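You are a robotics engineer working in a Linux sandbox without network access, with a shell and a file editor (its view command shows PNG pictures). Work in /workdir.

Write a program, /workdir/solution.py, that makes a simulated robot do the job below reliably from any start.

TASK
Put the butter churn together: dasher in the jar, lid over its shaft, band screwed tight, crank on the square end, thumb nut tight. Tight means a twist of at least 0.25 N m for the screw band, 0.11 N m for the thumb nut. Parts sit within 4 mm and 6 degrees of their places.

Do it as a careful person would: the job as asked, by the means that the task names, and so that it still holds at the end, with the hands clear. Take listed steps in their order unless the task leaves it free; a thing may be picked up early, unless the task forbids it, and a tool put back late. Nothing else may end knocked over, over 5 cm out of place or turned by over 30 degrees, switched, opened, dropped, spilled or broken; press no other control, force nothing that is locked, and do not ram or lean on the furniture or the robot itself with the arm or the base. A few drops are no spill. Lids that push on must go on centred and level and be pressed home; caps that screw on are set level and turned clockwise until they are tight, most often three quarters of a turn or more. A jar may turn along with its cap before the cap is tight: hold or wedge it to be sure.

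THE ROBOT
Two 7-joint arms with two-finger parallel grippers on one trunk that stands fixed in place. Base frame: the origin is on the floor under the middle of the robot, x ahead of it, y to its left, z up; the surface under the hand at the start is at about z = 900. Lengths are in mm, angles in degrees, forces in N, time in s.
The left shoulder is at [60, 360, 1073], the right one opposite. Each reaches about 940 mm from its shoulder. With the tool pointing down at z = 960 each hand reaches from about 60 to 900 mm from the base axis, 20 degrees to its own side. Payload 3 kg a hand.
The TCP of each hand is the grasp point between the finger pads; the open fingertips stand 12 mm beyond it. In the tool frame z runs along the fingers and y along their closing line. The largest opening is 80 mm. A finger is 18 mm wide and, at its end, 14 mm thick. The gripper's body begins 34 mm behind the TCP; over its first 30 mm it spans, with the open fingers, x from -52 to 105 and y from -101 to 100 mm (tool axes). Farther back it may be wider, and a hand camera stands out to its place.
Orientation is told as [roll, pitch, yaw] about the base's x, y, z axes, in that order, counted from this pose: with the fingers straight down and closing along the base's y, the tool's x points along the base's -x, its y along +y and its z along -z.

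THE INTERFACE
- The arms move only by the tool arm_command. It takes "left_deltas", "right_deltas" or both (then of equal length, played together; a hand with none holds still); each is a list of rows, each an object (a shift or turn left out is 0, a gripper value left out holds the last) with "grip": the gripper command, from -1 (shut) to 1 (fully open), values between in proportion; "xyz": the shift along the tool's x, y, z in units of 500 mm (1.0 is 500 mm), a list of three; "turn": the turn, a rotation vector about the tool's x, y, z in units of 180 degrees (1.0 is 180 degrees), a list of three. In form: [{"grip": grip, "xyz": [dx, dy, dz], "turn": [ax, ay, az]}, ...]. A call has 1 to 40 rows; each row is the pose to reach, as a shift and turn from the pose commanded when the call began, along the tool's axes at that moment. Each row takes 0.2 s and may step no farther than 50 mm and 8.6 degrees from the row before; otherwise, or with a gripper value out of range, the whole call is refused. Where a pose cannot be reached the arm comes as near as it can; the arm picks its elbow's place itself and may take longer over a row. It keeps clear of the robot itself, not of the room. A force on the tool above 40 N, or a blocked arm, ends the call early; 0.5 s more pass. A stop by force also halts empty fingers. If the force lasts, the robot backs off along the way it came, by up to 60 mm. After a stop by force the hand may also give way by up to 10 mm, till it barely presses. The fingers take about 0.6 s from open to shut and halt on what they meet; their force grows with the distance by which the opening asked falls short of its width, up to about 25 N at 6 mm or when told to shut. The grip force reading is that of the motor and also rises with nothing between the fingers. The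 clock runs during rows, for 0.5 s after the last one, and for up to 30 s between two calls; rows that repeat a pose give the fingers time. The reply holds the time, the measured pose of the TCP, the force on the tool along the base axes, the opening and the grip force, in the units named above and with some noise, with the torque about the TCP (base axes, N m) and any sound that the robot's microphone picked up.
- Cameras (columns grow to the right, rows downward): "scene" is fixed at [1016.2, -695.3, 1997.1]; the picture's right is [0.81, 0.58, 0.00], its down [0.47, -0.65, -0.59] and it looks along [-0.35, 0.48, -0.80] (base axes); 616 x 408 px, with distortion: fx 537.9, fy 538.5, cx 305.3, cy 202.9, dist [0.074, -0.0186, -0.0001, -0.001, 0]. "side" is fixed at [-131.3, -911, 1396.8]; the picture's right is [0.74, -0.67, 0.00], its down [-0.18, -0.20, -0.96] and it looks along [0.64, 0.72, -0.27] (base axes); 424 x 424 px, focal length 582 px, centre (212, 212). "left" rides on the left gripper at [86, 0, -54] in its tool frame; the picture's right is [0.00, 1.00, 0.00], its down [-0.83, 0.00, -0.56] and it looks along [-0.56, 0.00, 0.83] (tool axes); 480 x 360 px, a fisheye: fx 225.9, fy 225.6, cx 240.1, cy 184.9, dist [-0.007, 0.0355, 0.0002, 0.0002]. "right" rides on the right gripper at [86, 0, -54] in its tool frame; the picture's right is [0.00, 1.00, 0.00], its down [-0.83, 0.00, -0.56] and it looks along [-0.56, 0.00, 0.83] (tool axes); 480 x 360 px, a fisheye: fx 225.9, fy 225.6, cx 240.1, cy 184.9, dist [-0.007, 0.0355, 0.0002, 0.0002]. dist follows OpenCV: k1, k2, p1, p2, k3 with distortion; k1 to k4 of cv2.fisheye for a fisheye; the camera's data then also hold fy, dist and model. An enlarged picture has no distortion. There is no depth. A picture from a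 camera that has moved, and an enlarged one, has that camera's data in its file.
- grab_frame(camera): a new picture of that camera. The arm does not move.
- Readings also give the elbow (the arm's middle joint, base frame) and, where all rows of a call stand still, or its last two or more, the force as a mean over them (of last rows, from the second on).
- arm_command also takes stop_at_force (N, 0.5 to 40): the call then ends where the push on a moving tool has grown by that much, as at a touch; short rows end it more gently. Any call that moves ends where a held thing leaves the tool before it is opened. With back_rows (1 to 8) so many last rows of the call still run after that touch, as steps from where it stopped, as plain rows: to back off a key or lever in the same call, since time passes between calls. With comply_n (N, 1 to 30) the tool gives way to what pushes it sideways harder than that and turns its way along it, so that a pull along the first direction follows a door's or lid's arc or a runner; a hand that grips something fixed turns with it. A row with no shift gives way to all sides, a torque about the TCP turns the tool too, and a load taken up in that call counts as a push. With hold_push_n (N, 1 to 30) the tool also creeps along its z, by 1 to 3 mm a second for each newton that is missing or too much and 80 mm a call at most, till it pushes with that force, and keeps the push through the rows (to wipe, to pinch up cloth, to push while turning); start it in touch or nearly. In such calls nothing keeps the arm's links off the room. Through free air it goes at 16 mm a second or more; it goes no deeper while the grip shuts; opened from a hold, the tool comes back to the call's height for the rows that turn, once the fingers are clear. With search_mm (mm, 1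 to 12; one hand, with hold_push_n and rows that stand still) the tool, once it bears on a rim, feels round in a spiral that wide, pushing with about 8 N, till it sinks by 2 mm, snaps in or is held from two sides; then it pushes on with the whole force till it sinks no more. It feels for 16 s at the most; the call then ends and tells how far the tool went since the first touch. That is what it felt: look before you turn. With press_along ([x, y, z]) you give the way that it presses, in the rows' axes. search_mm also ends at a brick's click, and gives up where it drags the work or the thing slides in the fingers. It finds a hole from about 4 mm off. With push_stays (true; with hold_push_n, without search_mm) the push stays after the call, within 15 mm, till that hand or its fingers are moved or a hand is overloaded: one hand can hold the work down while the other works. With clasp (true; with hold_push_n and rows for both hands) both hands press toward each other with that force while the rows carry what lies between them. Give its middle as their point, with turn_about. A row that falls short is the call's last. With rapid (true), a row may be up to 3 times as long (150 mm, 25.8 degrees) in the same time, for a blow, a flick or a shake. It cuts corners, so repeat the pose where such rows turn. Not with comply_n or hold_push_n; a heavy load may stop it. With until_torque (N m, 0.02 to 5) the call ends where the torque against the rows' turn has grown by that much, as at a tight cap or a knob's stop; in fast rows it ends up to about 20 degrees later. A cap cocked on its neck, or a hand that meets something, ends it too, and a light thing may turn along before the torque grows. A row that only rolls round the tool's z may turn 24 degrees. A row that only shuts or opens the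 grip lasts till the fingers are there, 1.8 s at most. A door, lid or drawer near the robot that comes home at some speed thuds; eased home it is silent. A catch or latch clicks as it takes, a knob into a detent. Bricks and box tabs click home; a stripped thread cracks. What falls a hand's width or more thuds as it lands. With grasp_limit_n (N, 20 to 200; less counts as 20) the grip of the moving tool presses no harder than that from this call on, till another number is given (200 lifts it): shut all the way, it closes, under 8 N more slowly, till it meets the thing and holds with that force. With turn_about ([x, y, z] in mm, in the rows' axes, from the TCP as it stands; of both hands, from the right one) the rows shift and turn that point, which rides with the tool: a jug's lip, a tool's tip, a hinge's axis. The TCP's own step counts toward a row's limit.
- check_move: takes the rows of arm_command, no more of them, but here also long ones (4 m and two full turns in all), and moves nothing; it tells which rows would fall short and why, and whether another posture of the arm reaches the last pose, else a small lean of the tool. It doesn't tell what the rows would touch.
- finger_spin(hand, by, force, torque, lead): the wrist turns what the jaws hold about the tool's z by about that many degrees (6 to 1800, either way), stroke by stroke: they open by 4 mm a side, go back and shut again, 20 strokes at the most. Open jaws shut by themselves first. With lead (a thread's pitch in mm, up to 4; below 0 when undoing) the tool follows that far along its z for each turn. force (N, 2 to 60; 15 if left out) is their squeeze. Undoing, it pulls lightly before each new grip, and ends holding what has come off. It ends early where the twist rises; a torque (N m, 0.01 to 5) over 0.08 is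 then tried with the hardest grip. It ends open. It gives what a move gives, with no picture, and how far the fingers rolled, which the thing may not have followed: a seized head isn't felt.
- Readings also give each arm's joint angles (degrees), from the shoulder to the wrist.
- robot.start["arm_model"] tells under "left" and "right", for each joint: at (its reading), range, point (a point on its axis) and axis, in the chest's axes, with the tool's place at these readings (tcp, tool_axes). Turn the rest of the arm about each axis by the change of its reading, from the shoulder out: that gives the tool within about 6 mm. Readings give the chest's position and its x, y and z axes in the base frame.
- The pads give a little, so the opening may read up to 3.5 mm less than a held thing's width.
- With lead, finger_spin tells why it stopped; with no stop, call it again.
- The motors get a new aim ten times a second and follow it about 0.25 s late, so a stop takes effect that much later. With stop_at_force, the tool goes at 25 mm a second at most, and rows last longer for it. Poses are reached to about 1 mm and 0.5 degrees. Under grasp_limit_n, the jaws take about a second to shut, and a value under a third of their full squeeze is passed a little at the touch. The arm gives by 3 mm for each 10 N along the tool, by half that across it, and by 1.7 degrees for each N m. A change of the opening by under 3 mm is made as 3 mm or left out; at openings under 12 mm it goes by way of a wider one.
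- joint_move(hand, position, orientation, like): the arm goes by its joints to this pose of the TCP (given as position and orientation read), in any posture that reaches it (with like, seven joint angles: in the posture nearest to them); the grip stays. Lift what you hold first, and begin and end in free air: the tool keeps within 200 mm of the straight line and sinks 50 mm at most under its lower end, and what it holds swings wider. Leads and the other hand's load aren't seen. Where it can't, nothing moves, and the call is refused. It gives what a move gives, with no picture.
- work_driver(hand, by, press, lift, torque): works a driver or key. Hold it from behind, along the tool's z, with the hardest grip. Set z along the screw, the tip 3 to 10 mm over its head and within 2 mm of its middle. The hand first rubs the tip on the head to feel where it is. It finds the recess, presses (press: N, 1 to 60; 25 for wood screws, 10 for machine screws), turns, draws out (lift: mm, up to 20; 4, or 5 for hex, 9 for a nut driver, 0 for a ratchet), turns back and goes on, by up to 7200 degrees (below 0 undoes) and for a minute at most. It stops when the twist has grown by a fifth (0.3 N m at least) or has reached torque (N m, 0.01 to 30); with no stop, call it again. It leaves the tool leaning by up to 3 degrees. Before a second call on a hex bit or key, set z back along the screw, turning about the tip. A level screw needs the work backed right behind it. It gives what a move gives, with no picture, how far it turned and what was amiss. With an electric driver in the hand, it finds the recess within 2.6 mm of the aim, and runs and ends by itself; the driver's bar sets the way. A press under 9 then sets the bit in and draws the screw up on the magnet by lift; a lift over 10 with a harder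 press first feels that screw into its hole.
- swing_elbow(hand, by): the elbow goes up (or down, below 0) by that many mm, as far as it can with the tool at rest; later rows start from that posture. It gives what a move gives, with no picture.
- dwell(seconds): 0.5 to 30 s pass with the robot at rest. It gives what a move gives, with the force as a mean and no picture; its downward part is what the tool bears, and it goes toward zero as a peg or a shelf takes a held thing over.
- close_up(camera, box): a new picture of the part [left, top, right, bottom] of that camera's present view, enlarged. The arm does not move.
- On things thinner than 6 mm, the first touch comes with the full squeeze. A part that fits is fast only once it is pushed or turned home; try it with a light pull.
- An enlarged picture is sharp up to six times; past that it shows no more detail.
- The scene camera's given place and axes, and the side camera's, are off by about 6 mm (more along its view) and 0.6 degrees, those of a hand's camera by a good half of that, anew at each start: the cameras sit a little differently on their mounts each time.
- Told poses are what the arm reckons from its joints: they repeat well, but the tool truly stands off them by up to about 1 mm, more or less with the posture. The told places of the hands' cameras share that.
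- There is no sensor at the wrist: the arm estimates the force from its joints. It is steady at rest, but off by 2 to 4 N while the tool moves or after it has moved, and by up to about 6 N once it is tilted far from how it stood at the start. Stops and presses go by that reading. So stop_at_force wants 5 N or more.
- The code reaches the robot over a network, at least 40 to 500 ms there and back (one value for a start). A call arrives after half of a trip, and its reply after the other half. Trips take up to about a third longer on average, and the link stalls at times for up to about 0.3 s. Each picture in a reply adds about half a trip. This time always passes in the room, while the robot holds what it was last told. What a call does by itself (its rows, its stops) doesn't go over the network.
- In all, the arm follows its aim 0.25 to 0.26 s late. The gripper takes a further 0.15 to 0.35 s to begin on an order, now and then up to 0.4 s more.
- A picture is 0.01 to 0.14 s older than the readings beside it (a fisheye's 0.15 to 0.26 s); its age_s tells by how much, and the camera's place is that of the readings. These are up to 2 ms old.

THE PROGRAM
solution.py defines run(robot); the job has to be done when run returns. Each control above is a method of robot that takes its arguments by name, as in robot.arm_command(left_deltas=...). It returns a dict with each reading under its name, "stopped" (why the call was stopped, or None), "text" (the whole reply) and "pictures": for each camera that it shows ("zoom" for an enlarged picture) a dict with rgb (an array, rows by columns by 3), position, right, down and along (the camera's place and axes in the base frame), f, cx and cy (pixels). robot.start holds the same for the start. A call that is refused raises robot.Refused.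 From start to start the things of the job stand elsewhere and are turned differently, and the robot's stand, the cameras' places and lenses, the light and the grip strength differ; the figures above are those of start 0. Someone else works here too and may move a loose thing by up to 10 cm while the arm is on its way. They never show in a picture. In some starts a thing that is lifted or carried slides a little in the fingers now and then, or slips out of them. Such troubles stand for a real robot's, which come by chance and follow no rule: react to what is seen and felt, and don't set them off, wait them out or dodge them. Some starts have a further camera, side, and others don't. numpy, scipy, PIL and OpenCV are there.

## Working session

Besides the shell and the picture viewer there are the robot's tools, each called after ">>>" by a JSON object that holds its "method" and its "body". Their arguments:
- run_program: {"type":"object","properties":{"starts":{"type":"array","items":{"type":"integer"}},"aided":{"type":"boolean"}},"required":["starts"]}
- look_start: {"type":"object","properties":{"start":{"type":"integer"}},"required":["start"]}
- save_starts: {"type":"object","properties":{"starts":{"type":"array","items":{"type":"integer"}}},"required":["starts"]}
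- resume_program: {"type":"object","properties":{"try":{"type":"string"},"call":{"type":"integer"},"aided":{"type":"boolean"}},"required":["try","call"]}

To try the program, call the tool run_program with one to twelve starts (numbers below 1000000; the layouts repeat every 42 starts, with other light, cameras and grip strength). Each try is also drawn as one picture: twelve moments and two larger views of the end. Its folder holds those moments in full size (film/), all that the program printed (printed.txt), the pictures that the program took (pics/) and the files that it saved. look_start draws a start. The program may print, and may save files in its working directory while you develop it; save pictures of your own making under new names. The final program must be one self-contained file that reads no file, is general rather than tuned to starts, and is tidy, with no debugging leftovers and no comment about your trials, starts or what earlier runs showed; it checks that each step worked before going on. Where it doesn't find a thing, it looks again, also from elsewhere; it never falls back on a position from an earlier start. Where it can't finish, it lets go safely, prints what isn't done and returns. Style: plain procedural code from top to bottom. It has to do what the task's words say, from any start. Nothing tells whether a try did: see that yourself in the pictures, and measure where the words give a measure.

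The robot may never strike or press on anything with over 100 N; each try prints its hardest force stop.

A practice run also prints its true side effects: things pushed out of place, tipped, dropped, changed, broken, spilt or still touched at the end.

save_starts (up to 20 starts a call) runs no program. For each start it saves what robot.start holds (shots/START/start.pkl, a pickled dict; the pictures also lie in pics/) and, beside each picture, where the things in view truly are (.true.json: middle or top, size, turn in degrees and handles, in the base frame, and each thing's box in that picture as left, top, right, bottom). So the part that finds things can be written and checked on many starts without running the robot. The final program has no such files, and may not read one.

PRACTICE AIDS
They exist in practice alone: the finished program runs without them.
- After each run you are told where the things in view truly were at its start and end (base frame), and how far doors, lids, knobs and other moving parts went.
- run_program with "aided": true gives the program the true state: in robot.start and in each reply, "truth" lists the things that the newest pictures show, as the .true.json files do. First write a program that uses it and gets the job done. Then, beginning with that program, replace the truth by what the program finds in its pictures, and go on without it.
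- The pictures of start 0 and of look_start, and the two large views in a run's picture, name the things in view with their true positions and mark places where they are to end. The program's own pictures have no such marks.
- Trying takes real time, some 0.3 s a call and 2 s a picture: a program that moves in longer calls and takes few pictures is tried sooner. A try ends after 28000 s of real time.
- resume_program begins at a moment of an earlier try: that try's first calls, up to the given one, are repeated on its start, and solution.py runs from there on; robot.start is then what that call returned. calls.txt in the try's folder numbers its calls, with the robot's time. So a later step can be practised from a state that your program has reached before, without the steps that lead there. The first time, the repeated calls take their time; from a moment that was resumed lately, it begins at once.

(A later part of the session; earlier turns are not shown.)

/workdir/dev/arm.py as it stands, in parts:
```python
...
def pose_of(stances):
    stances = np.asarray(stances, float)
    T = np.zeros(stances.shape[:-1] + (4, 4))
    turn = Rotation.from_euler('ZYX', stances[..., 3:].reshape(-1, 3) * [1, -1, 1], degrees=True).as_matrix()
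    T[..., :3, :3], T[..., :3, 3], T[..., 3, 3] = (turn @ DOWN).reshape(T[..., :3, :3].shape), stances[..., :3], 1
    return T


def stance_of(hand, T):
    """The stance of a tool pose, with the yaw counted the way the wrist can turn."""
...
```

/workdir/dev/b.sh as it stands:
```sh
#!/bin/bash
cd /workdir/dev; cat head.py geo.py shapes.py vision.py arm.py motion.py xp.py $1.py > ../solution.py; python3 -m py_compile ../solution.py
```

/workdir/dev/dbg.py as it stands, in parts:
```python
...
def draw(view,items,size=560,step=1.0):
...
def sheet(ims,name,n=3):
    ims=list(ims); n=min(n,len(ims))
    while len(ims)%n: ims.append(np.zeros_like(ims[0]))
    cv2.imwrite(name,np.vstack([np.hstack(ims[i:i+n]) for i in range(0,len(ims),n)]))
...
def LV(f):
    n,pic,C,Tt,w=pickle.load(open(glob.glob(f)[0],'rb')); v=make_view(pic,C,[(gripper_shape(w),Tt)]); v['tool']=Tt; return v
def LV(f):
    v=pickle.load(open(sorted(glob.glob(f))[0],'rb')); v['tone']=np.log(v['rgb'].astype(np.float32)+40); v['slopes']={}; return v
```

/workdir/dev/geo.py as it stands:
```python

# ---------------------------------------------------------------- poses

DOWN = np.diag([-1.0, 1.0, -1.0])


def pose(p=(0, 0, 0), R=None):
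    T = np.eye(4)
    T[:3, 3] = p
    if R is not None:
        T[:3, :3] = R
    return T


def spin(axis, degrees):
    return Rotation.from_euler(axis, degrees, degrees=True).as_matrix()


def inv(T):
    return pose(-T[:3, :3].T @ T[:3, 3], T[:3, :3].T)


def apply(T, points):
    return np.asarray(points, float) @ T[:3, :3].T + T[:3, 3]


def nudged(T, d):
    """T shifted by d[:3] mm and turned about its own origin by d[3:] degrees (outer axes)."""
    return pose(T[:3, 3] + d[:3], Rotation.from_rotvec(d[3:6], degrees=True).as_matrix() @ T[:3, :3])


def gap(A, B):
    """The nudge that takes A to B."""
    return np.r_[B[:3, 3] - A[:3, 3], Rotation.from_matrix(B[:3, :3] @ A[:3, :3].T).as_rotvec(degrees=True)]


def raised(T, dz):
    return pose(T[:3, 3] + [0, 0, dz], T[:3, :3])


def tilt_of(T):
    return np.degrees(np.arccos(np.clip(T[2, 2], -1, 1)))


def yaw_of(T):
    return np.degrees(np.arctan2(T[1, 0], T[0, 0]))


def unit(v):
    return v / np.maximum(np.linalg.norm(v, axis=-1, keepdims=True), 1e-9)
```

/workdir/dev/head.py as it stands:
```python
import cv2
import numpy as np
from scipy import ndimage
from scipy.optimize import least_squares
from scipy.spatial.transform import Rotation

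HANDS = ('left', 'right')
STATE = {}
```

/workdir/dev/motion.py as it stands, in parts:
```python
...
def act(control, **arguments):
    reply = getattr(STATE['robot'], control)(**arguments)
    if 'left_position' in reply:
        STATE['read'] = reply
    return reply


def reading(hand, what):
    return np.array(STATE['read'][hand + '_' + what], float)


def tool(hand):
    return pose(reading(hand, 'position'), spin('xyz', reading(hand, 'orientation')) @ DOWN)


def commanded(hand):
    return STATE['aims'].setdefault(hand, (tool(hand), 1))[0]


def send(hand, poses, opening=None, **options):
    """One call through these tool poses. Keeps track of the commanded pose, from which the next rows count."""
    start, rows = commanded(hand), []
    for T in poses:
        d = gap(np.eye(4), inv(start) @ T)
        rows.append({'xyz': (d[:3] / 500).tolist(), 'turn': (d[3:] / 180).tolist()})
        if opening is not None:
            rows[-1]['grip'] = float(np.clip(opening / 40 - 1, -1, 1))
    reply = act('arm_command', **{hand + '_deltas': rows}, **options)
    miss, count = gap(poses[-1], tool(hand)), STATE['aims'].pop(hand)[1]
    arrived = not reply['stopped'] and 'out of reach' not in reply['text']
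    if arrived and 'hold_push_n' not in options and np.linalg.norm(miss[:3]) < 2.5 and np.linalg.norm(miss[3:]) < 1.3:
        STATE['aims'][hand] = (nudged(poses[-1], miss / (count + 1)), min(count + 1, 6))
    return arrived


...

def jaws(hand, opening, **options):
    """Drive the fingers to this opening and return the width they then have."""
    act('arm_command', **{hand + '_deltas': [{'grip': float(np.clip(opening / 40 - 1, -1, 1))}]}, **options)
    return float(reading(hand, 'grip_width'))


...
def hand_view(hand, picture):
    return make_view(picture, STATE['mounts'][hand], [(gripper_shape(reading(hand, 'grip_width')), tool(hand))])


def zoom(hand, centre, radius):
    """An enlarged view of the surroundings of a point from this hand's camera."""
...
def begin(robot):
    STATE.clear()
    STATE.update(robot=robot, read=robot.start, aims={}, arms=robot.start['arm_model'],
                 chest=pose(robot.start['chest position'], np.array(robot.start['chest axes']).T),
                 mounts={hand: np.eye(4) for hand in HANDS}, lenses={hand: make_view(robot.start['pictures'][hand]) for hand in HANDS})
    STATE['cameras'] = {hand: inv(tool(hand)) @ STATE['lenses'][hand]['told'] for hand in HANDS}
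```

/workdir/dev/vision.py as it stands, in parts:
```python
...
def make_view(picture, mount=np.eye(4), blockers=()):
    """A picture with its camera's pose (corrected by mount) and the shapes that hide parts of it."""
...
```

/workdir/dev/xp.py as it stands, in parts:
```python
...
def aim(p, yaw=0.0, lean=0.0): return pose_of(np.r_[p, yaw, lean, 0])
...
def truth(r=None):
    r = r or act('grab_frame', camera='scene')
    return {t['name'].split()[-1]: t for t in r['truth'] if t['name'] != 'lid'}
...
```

View /workdir/v/a.png

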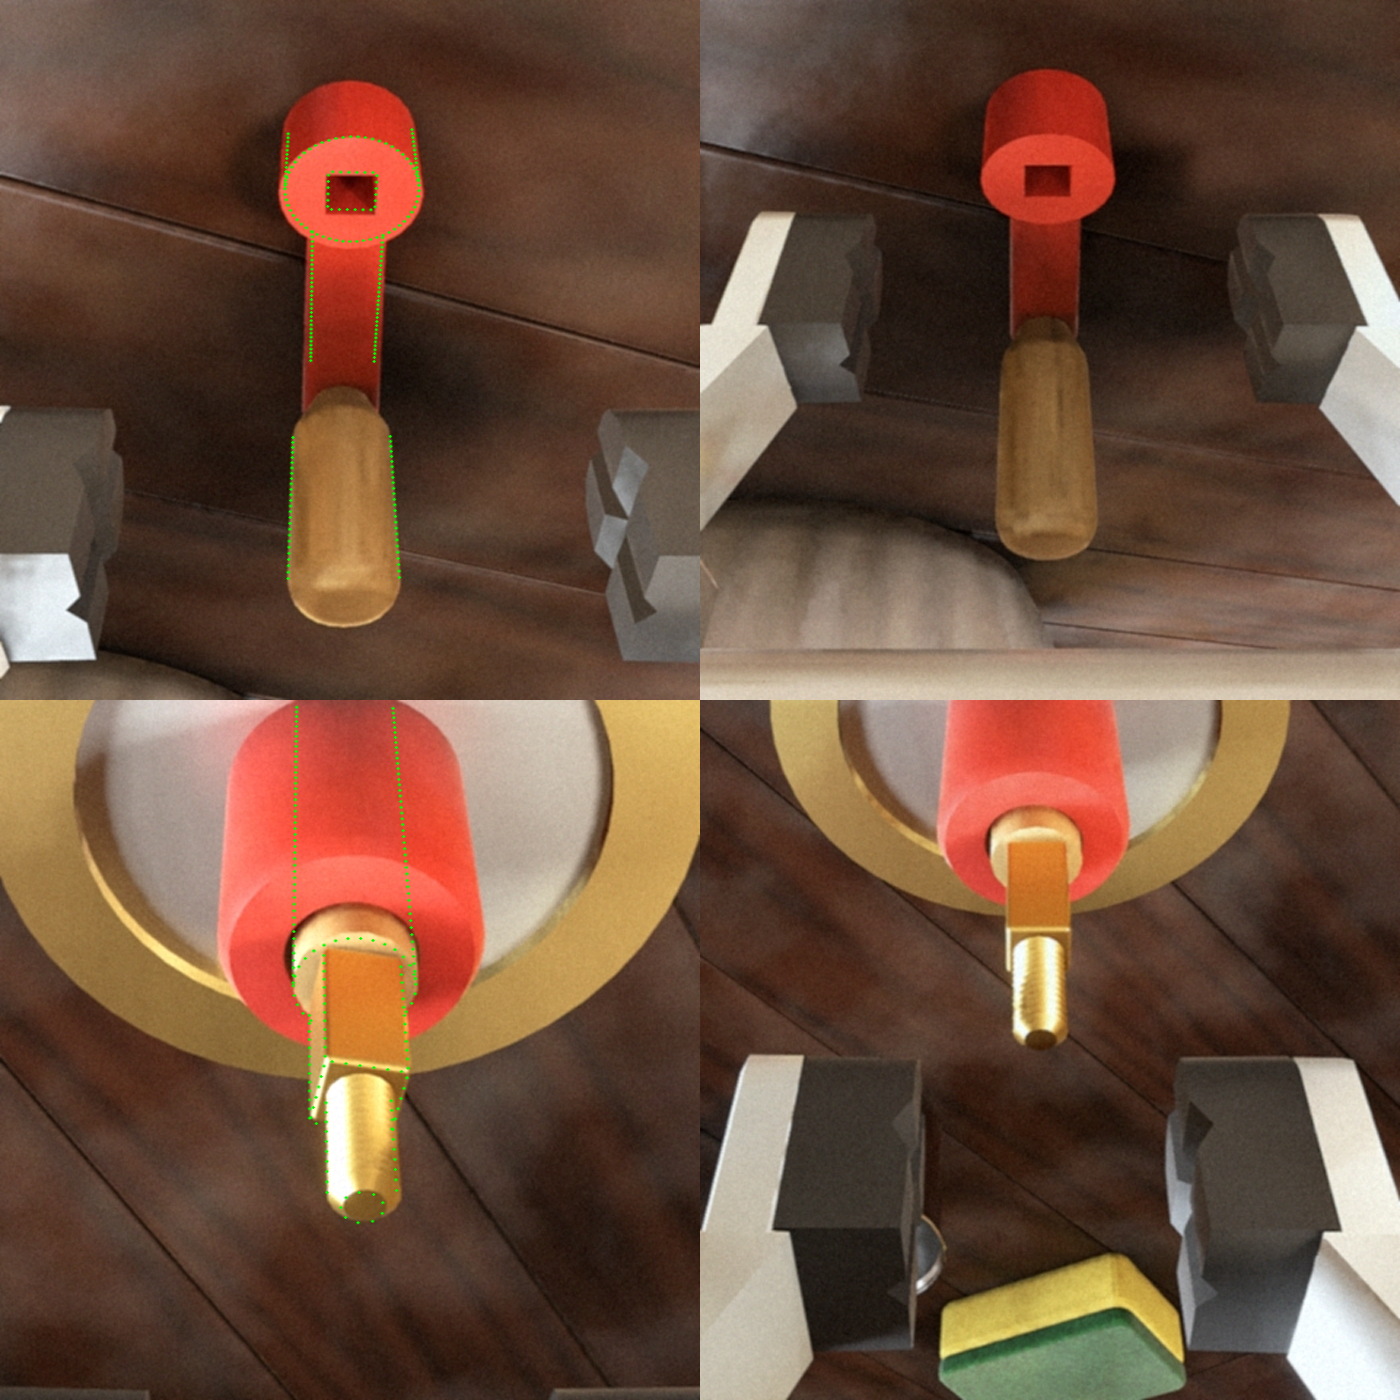

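```bash
cd /workdir/dev && python3 - <<'EOF'
s=open('motion.py').read()
a=s.index('def send('); b=s.index('def jaws(')
s=s[:a]+'''def send(paths, opening=None, **options):
    """One call that takes each hand through its tool poses. Keeps track of the commanded poses, from which rows count."""
    deltas = {}
    for hand, poses in paths.items():
        steps = [gap(np.eye(4), inv(commanded(hand)) @ T) for T in poses]
        grip = {} if opening is None else {'grip': float(np.clip(opening / 40 - 1, -1, 1))}
        deltas[hand + '_deltas'] = [dict(grip, xyz=(d[:3] / 500).tolist(), turn=(d[3:] / 180).tolist()) for d in steps]
    reply = act('arm_command', **deltas, **options)
    arrived = not reply['stopped'] and 'out of reach' not in reply['text']
    for hand, poses in paths.items():
        miss, count = gap(poses[-1], tool(hand)), STATE['aims'].pop(hand)[1]
        if arrived and 'hold_push_n' not in options and np.linalg.norm(miss[:3]) < 2.5 and np.linalg.norm(miss[3:]) < 1.3:
            STATE['aims'][hand] = (nudged(poses[-1], miss / (count + 1)), min(count + 1, 6))
    return arrived


def rows_through(hand, targets, step):
    """The stances of the rows that lead from the commanded pose through the targets."""
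    corners = stance_of(hand, np.array([commanded(hand)] + list(np.reshape(targets, (-1, 4, 4)))))
    rows = []
    for a, b in zip(corners, corners[1:]):
        turn = np.hypot(b[3] - a[3], np.linalg.norm(b[4:] - a[4:])) + 0.7 * abs(b[5] - a[5])
        count = int(max(np.linalg.norm(b[:3] - a[:3]) / step, turn / 8.0)) + 1
        rows += [a + (b - a) * k / count for k in range(1, count + 1)]
    return rows


def move_hands(targets, opening=None, step=45.0, rest=0, **options):
    """Take each hand through one or more tool poses in straight lines. Tells whether they got there."""
    rows = {hand: rows_through(hand, goals, step) for hand, goals in targets.items()}
    total = max(map(len, rows.values())) + rest
    rows = {hand: np.array(own + own[-1:] * (total - len(own))) for hand, own in rows.items()}
    done = 0
    while done < total:
        swing = np.max([abs(own[done:, 3:] - own[done, 3:]).sum(1) for own in rows.values()], 0)
        count = min(40, np.argmax(np.r_[swing, 999] > 165))
        if not send({hand: pose_of(own[done:done + count]) for hand, own in rows.items()}, opening, **options):
            return False
        done += count
    return True


def move(hand, targets, opening=None, step=45.0, rest=0, **options):
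    return move_hands({hand: targets}, opening, step, rest, **options)


'''+s[b:]
open('motion.py','w').write(s)
EOF
cat >> xp.py <<'EOF'
def keep(v, hand, name):
    STATE['n'] = STATE.get('n', 0) + 1
    pickle.dump(dict(v, tool=tool(hand), tone=None, hand=hand, width=float(reading(hand, 'grip_width')), q={h: reading(h, 'joint angles') for h in HANDS}, tools={h: tool(h) for h in HANDS}), open('v%03d_%s.pkl' % (STATE['n'], name), 'wb'))
    return v
EOF
cat > e15.py <<'EOF'
def run(robot):
    begin(robot)
    for k, (l, r) in enumerate([((450, 370), (450, -370)), ((450, 160), (450, -160)), ((640, 160), (640, -160)), ((640, 380), (640, -380)), ((580, 0), (430, -450))]):
        ok = move_hands({'left': aim(l + (1210,)), 'right': aim(r + (1210,))}, rest=1)
        print(k, ok, STATE['read']['time_s'])
        for h in HANDS:
            keep(hand_view(h, act('grab_frame', camera=h)['pictures'][h]), h, 'survey')
        if k == 0:
            keep(make_view(act('grab_frame', camera='scene')['pictures']['scene']), h, 'scene')
        if k == 2:
            for w in (80, 40, 12):
                act('arm_command', left_deltas=[{'grip': w / 40 - 1}], right_deltas=[{'grip': w / 40 - 1}])
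                for h in HANDS: keep(zoom(h, apply(tool(h), [0, 0, -3]), w / 2 + 26), h, 'fingers')
            act('arm_command', left_deltas=[{'grip': -1}], right_deltas=[{'grip': -1}])
            print('grip', [reading(h, 'grip_force') for h in HANDS])
            act('arm_command', left_deltas=[{'grip': 1}], right_deltas=[{'grip': 1}])
    pickle.dump(truth(), open('truth.pkl', 'wb'))
EOF
./b.sh e15
```

```text
(no output)
```

>>> {"method": "run_program", "body": {"starts": [0,2,5,8,17,28], "aided": true}}

```text
start 0: the program ran to its end; ended at 26 s after 28 calls; force stops 0; side effects: none; picture: runs/017_start0/film.png
truly, at the start (base frame, mm): churn jar middle [662.0, -11.0, 975.0], turned -11.0 degrees; wooden dasher middle [790.0, -9.0, 999.0], turned 105.0 degrees; churn lid middle [673.0, 147.0, 916.0], turned -155.0 degrees; crank middle [711.0, -212.0, 921.0], turned -76.0 degrees; screw band middle [714.0, -316.0, 908.0], turned 101.0 degrees; thumb nut middle [770.0, -102.0, 907.0], turned -138.0 degrees; mesh strainer middle [920.0, -341.0, 1018.0], turned -38.0 degrees; mixing bowl middle [961.0, -374.0, 974.0], turned -90.0 degrees; salt shaker middle [916.0, -494.0, 935.0], turned -90.0 degrees
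truly, at the end (base frame, mm): churn jar middle [662.0, -11.0, 975.0], turned -11.0 degrees; wooden dasher middle [790.0, -9.0, 999.0], turned 105.0 degrees; churn lid middle [673.0, 147.0, 916.0], turned -155.0 degrees; crank middle [711.0, -212.0, 921.0], turned -76.0 degrees; screw band middle [714.0, -316.0, 908.0], turned 101.0 degrees; thumb nut middle [770.0, -102.0, 907.0], turned -138.0 degrees
0 True 2.1
1 True 5.2
2 True 8.2
grip [array(19.6), array(19.1)]
3 True 20.5
4 True 24.2

start 2: the program ran to its end; ended at 26 s after 28 calls; force stops 0; side effects: none; picture: runs/017_start2/film.png
truly, at the start (base frame, mm): churn jar middle [755.0, 25.0, 975.0], turned -86.0 degrees; wooden dasher middle [769.0, 181.0, 999.0], turned 115.0 degrees; churn lid middle [773.0, 282.0, 916.0], turned 91.0 degrees; crank middle [701.0, -130.0, 921.0], turned 80.0 degrees; screw band middle [796.0, -121.0, 908.0], turned -30.0 degrees; thumb nut middle [907.0, -127.0, 907.0], turned 124.0 degrees
truly, at the end (base frame, mm): churn jar middle [755.0, 25.0, 975.0], turned -86.0 degrees; wooden dasher middle [769.0, 181.0, 999.0], turned 115.0 degrees; churn lid middle [773.0, 282.0, 916.0], turned 91.0 degrees; crank middle [701.0, -130.0, 921.0], turned 80.0 degrees; screw band middle [796.0, -121.0, 908.0], turned -30.0 degrees; thumb nut middle [907.0, -127.0, 907.0], turned 124.0 degrees
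0 True 2.1
1 True 5.4
2 True 8.4
grip [array(18.4), array(18.)]
3 True 20.9
4 True 24.7

start 5: the program ran to its end; ended at 18 s after 28 calls; force stops 0; side effects: none; picture: runs/017_start5/film.png
truly, at the start (base frame, mm): churn jar middle [762.0, -71.0, 975.0], turned 131.0 degrees; wooden dasher middle [686.0, 194.0, 999.0], turned 30.0 degrees; churn lid middle [725.0, 82.0, 916.0], turned 102.0 degrees; crank middle [788.0, -281.0, 921.0], turned -90.0 degrees; screw band middle [697.0, -225.0, 908.0], turned 164.0 degrees; thumb nut middle [709.0, -351.0, 907.0], turned 32.0 degrees; mesh strainer middle [920.0, -391.0, 1018.0], turned -38.0 degrees
truly, at the end (base frame, mm): churn jar middle [762.0, -71.0, 975.0], turned 131.0 degrees; wooden dasher middle [686.0, 194.0, 999.0], turned 30.0 degrees; churn lid middle [725.0, 82.0, 916.0], turned 102.0 degrees; crank middle [788.0, -281.0, 921.0], turned -90.0 degrees; screw band middle [697.0, -225.0, 908.0], turned 164.0 degrees; thumb nut middle [709.0, -351.0, 907.0], turned 32.0 degrees
0 True 2.0
1 True 4.0
2 True 6.2
grip [array(18.3), array(19.5)]
3 True 14.6
4 True 17.5

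start 8: the program ran to its end; ended at 26 s after 28 calls; force stops 0; side effects: none; picture: runs/017_start8/film.png
truly, at the start (base frame, mm): churn jar middle [649.0, 1.0, 975.0], turned 151.0 degrees; wooden dasher middle [721.0, 129.0, 999.0], turned -111.0 degrees; churn lid middle [591.0, 168.0, 916.0], turned -93.0 degrees; crank middle [738.0, -310.0, 921.0], turned -41.0 degrees; screw band middle [735.0, -184.0, 908.0], turned 174.0 degrees; thumb nut middle [746.0, -63.0, 907.0], turned 12.0 degrees; mesh strainer middle [870.0, -341.0, 1018.0], turned -38.0 degrees
truly, at the end (base frame, mm): churn jar middle [649.0, 1.0, 975.0], turned 151.0 degrees; wooden dasher middle [721.0, 129.0, 999.0], turned -111.0 degrees; churn lid middle [591.0, 168.0, 916.0], turned -93.0 degrees; crank middle [738.0, -310.0, 921.0], turned -41.0 degrees; screw band middle [735.0, -184.0, 908.0], turned 174.0 degrees; thumb nut middle [746.0, -63.0, 907.0], turned 12.0 degrees; measuring cup middle [920.0, 140.0, 926.0], turned -15.0 degrees
0 True 1.9
1 True 5.0
2 True 8.1
grip [array(31.5), array(32.3)]
3 True 20.7
4 True 24.4

start 17: the program ran to its end; ended at 31 s after 28 calls; force stops 0; side effects: none; picture: runs/017_start17/film.png
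truly, at the start (base frame, mm): churn jar middle [586.0, 279.0, 975.0], turned 171.0 degrees; wooden dasher middle [701.0, 246.0, 999.0], turned 33.0 degrees; churn lid middle [593.0, 171.0, 916.0], turned -174.0 degrees; crank middle [669.0, -204.0, 921.0], turned 83.0 degrees; screw band middle [610.0, 13.0, 908.0], turned -180.0 degrees; thumb nut middle [749.0, 43.0, 907.0], turned -38.0 degrees; mesh strainer middle [820.0, -241.0, 1018.0], turned -38.0 degrees; mixing bowl middle [861.0, -274.0, 974.0], turned -90.0 degrees
truly, at the end (base frame, mm): churn jar middle [586.0, 279.0, 975.0], turned 171.0 degrees; wooden dasher middle [701.0, 246.0, 999.0], turned 33.0 degrees; churn lid middle [593.0, 171.0, 916.0], turned -174.0 degrees; crank middle [669.0, -204.0, 921.0], turned 83.0 degrees; screw band middle [610.0, 13.0, 908.0], turned -180.0 degrees; thumb nut middle [749.0, 43.0, 907.0], turned -38.0 degrees; mesh strainer middle [820.0, -241.0, 1018.0], turned -38.0 degrees
truly, parts that move: top drawer slides from 0 (shut) to 465 (open) mm: 0 at the start, 0 to 0 on the way, 0 at the end; slow cooker dial turns from 0 (shut) to 180 (open) degrees: 0 at the start, 0 to 0 on the way, 0 at the end
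0 True 2.5
1 True 6.5
2 True 10.0
grip [array(20.2), array(20.5)]
3 True 25.0
4 True 29.3

start 28: the program ran to its end; ended at 18 s after 28 calls; force stops 0; side effects: none; picture: runs/017_start28/film.png
truly, at the start (base frame, mm): churn jar middle [663.0, -98.0, 975.0], turned -90.0 degrees; wooden dasher middle [574.0, 4.0, 999.0], turned 0.0 degrees; churn lid middle [679.0, 82.0, 916.0], turned -123.0 degrees; crank middle [757.0, -193.0, 921.0], turned 174.0 degrees; screw band middle [619.0, -290.0, 908.0], turned -25.0 degrees; thumb nut middle [537.0, -138.0, 907.0], turned 111.0 degrees; mesh strainer middle [820.0, -391.0, 1018.0], turned -38.0 degrees; measuring cup middle [870.0, 90.0, 926.0], turned -15.0 degrees; mixing bowl middle [861.0, -424.0, 974.0], turned -90.0 degrees; sponge middle [850.0, 260.0, 916.0]; salt shaker middle [816.0, -544.0, 935.0], turned -90.0 degrees
truly, at the end (base frame, mm): churn jar middle [663.0, -98.0, 975.0], turned -90.0 degrees; wooden dasher middle [574.0, 4.0, 999.0], turned 0.0 degrees; churn lid middle [679.0, 82.0, 916.0], turned -123.0 degrees; crank middle [757.0, -193.0, 921.0], turned 174.0 degrees; screw band middle [619.0, -290.0, 908.0], turned -25.0 degrees; thumb nut middle [537.0, -138.0, 907.0], turned 111.0 degrees; measuring cup middle [870.0, 90.0, 926.0], turned -15.0 degrees; spoon middle [860.0, -30.0, 909.0], turned 10.0 degrees
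0 True 2.1
1 True 4.1
2 True 6.2
grip [array(22.8), array(22.9)]
3 True 14.4
4 True 17.3
```

```bash
cd /workdir/dev && ls ../runs/017_start0 | head -30; cat > t8.py <<'EOF'
exec(open('/workdir/dev/dbg.py').read())
ims=[]
for s in (0,5,17):
    F=sorted(glob.glob(f'/workdir/runs/017_start{s}/v*fingers*'))
    for f in (F[0],F[2],F[5]): ims.append(draw(LV(f),[],520))
sheet(ims,'/workdir/v/a.png',3)
EOF
python3 t8.py
```

```text
calls.txt
film
film.png
pics
printed.txt
solution.py
truth.pkl
v001_survey.pkl
v002_survey.pkl
v003_scene.pkl
v004_survey.pkl
v005_survey.pkl
v006_survey.pkl
v007_survey.pkl
v008_fingers.pkl
v009_fingers.pkl
v010_fingers.pkl
v011_fingers.pkl
v012_fingers.pkl
v013_fingers.pkl
v014_survey.pkl
v015_survey.pkl
v016_survey.pkl
v017_survey.pkl
```

View /workdir/v/a.png

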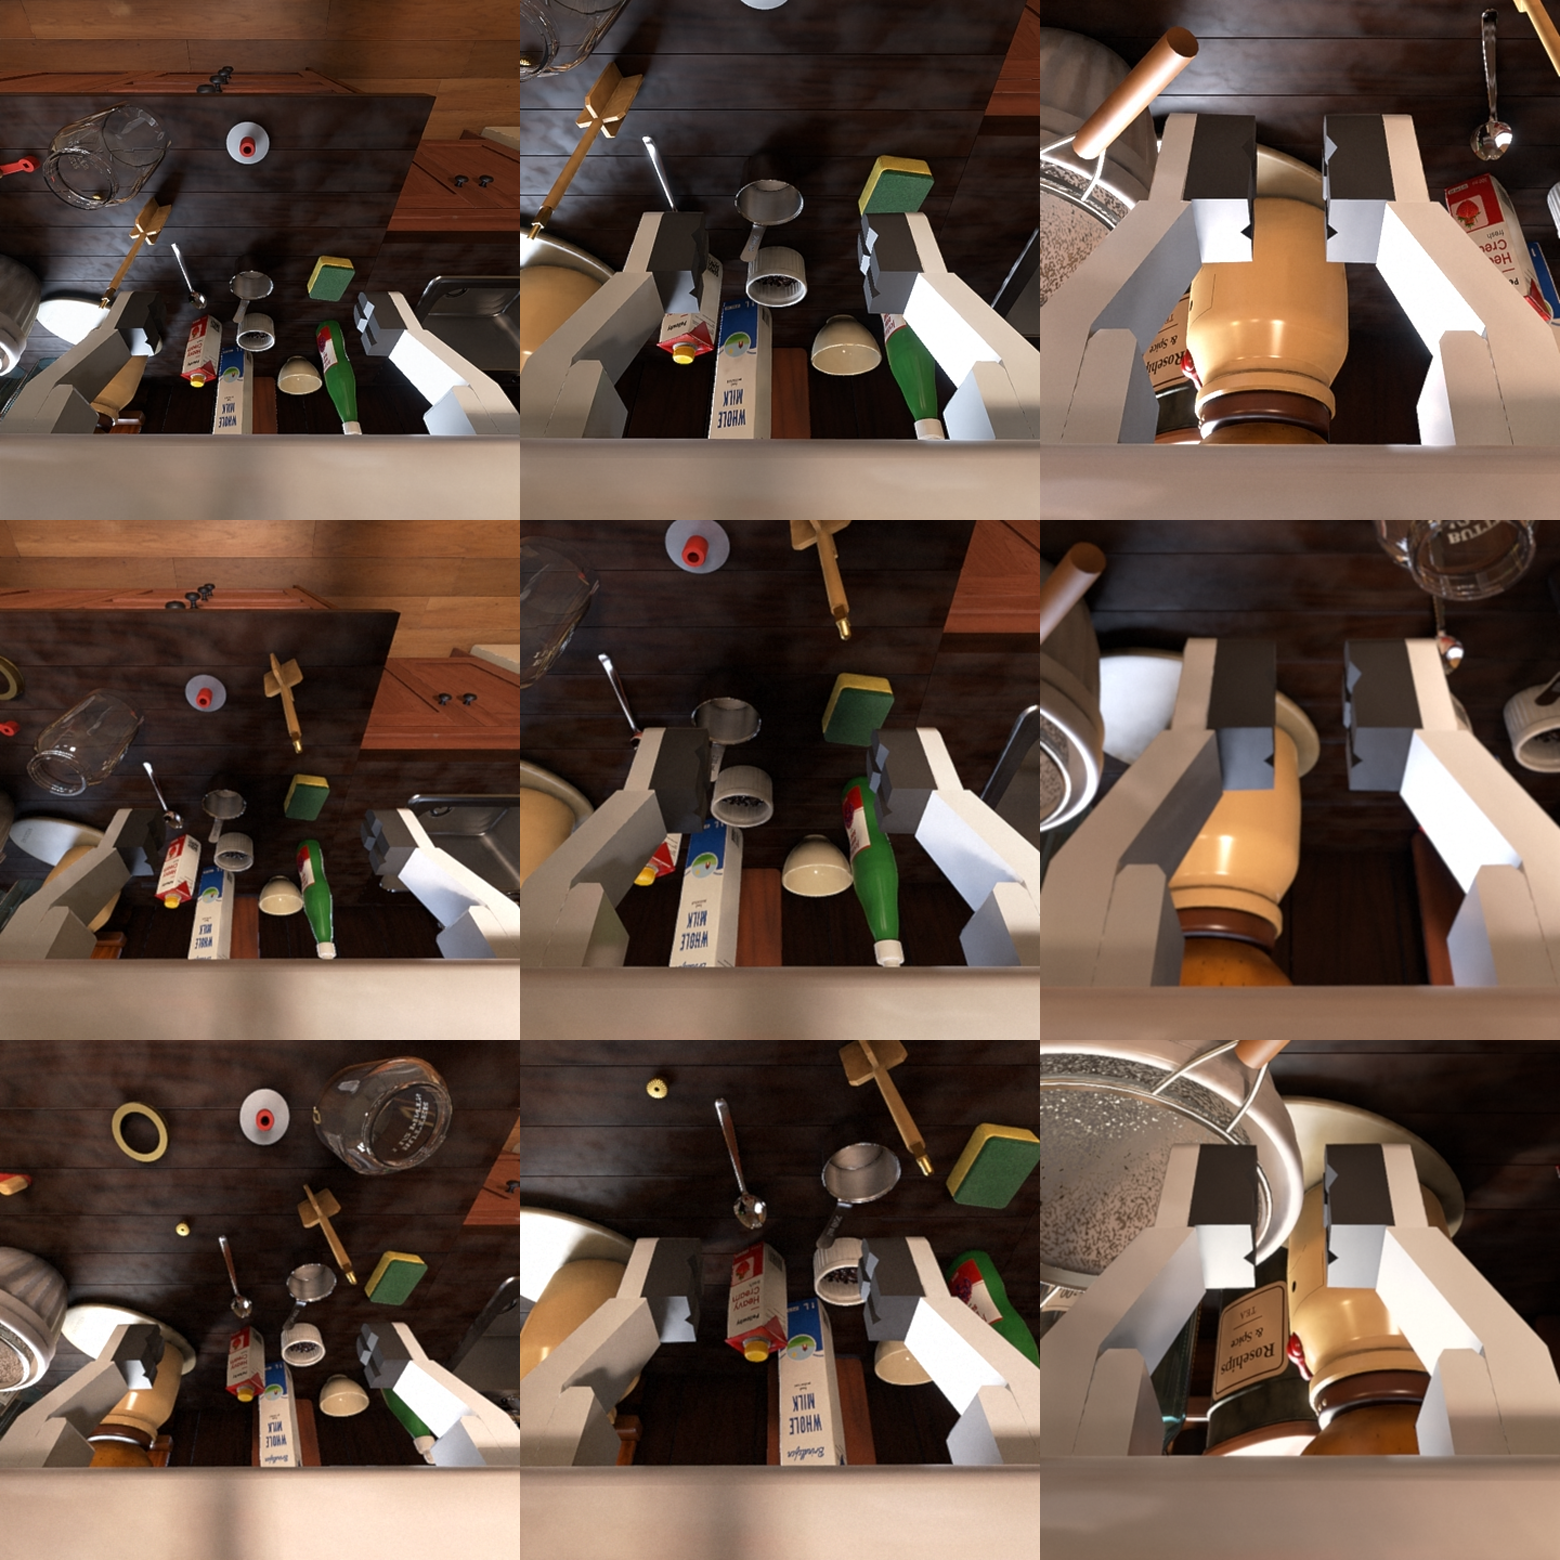

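```bash
cd /workdir/dev && cat > t9.py <<'EOF'
exec(open('/workdir/dev/dbg.py').read())
F=sorted(glob.glob('/workdir/runs/017_start0/v*fingers*'))
v=LV(F[5]); w=v['width']; print(w)
C=inv(v['tool'])@v['T']
def bp(u,vv,x):
    uv=(np.array([u-1040,vv])+.5)*480/520-.5
    d=C[:3,:3]@np.r_[(uv-v['c'])/v['f'],1]; p=C[:3,3]; return p+d*(x-p[0])/d[0]
for n,(u,vv,x) in dict(tipin=(1325,115,9),tipout=(1412,115,9),b0=(1383,117,9),b1=(1386,201,9),o1=(1428,203,9),s=(1445,205,9),s2=(1520,335,10),in2=(1472,330,10),pb=(1328,262,-9),pb2=(1378,262,-9),r1=(1445,335,10),r2=(1417,410,10),r3=(1420,443,10),palm=(1300,445,18),
   Ltipin=(1255,115,9),Ltipout=(1168,115,9),Lb0=(1197,115,9),Lb1=(1183,200,9),Lo1=(1150,200,9)).items(): print(n,bp(u,vv,x))
im=draw(v,[],1100); cv2.imwrite('/workdir/v/a.png',im)
EOF
python3 t9.py
```

```text
11.9
tipin [9.   4.66 8.85]
tipout [ 9.   18.99  8.86]
b0 [ 9.   14.16  8.46]
b1 [ 9.   12.7  -6.16]
o1 [ 9.   18.66 -6.46]
s [ 9.   21.02 -6.76]
s2 [ 10.    26.03 -23.41]
in2 [ 10.    20.53 -22.9 ]
pb [-9.    5.05 -5.76]
pb2 [-9.   13.11 -5.76]
r1 [ 10.    17.23 -23.42]
r2 [ 10.    12.68 -30.49]
r3 [ 10.    12.5  -33.23]
palm [ 18.     0.03 -35.43]
Ltipin [ 9.   -6.87  8.84]
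Ltipout [  9.   -21.2    8.84]
Lb0 [  9.   -16.42   8.84]
Lb1 [  9.   -16.38  -6.02]
Lo1 [  9.   -21.11  -6.02]
```

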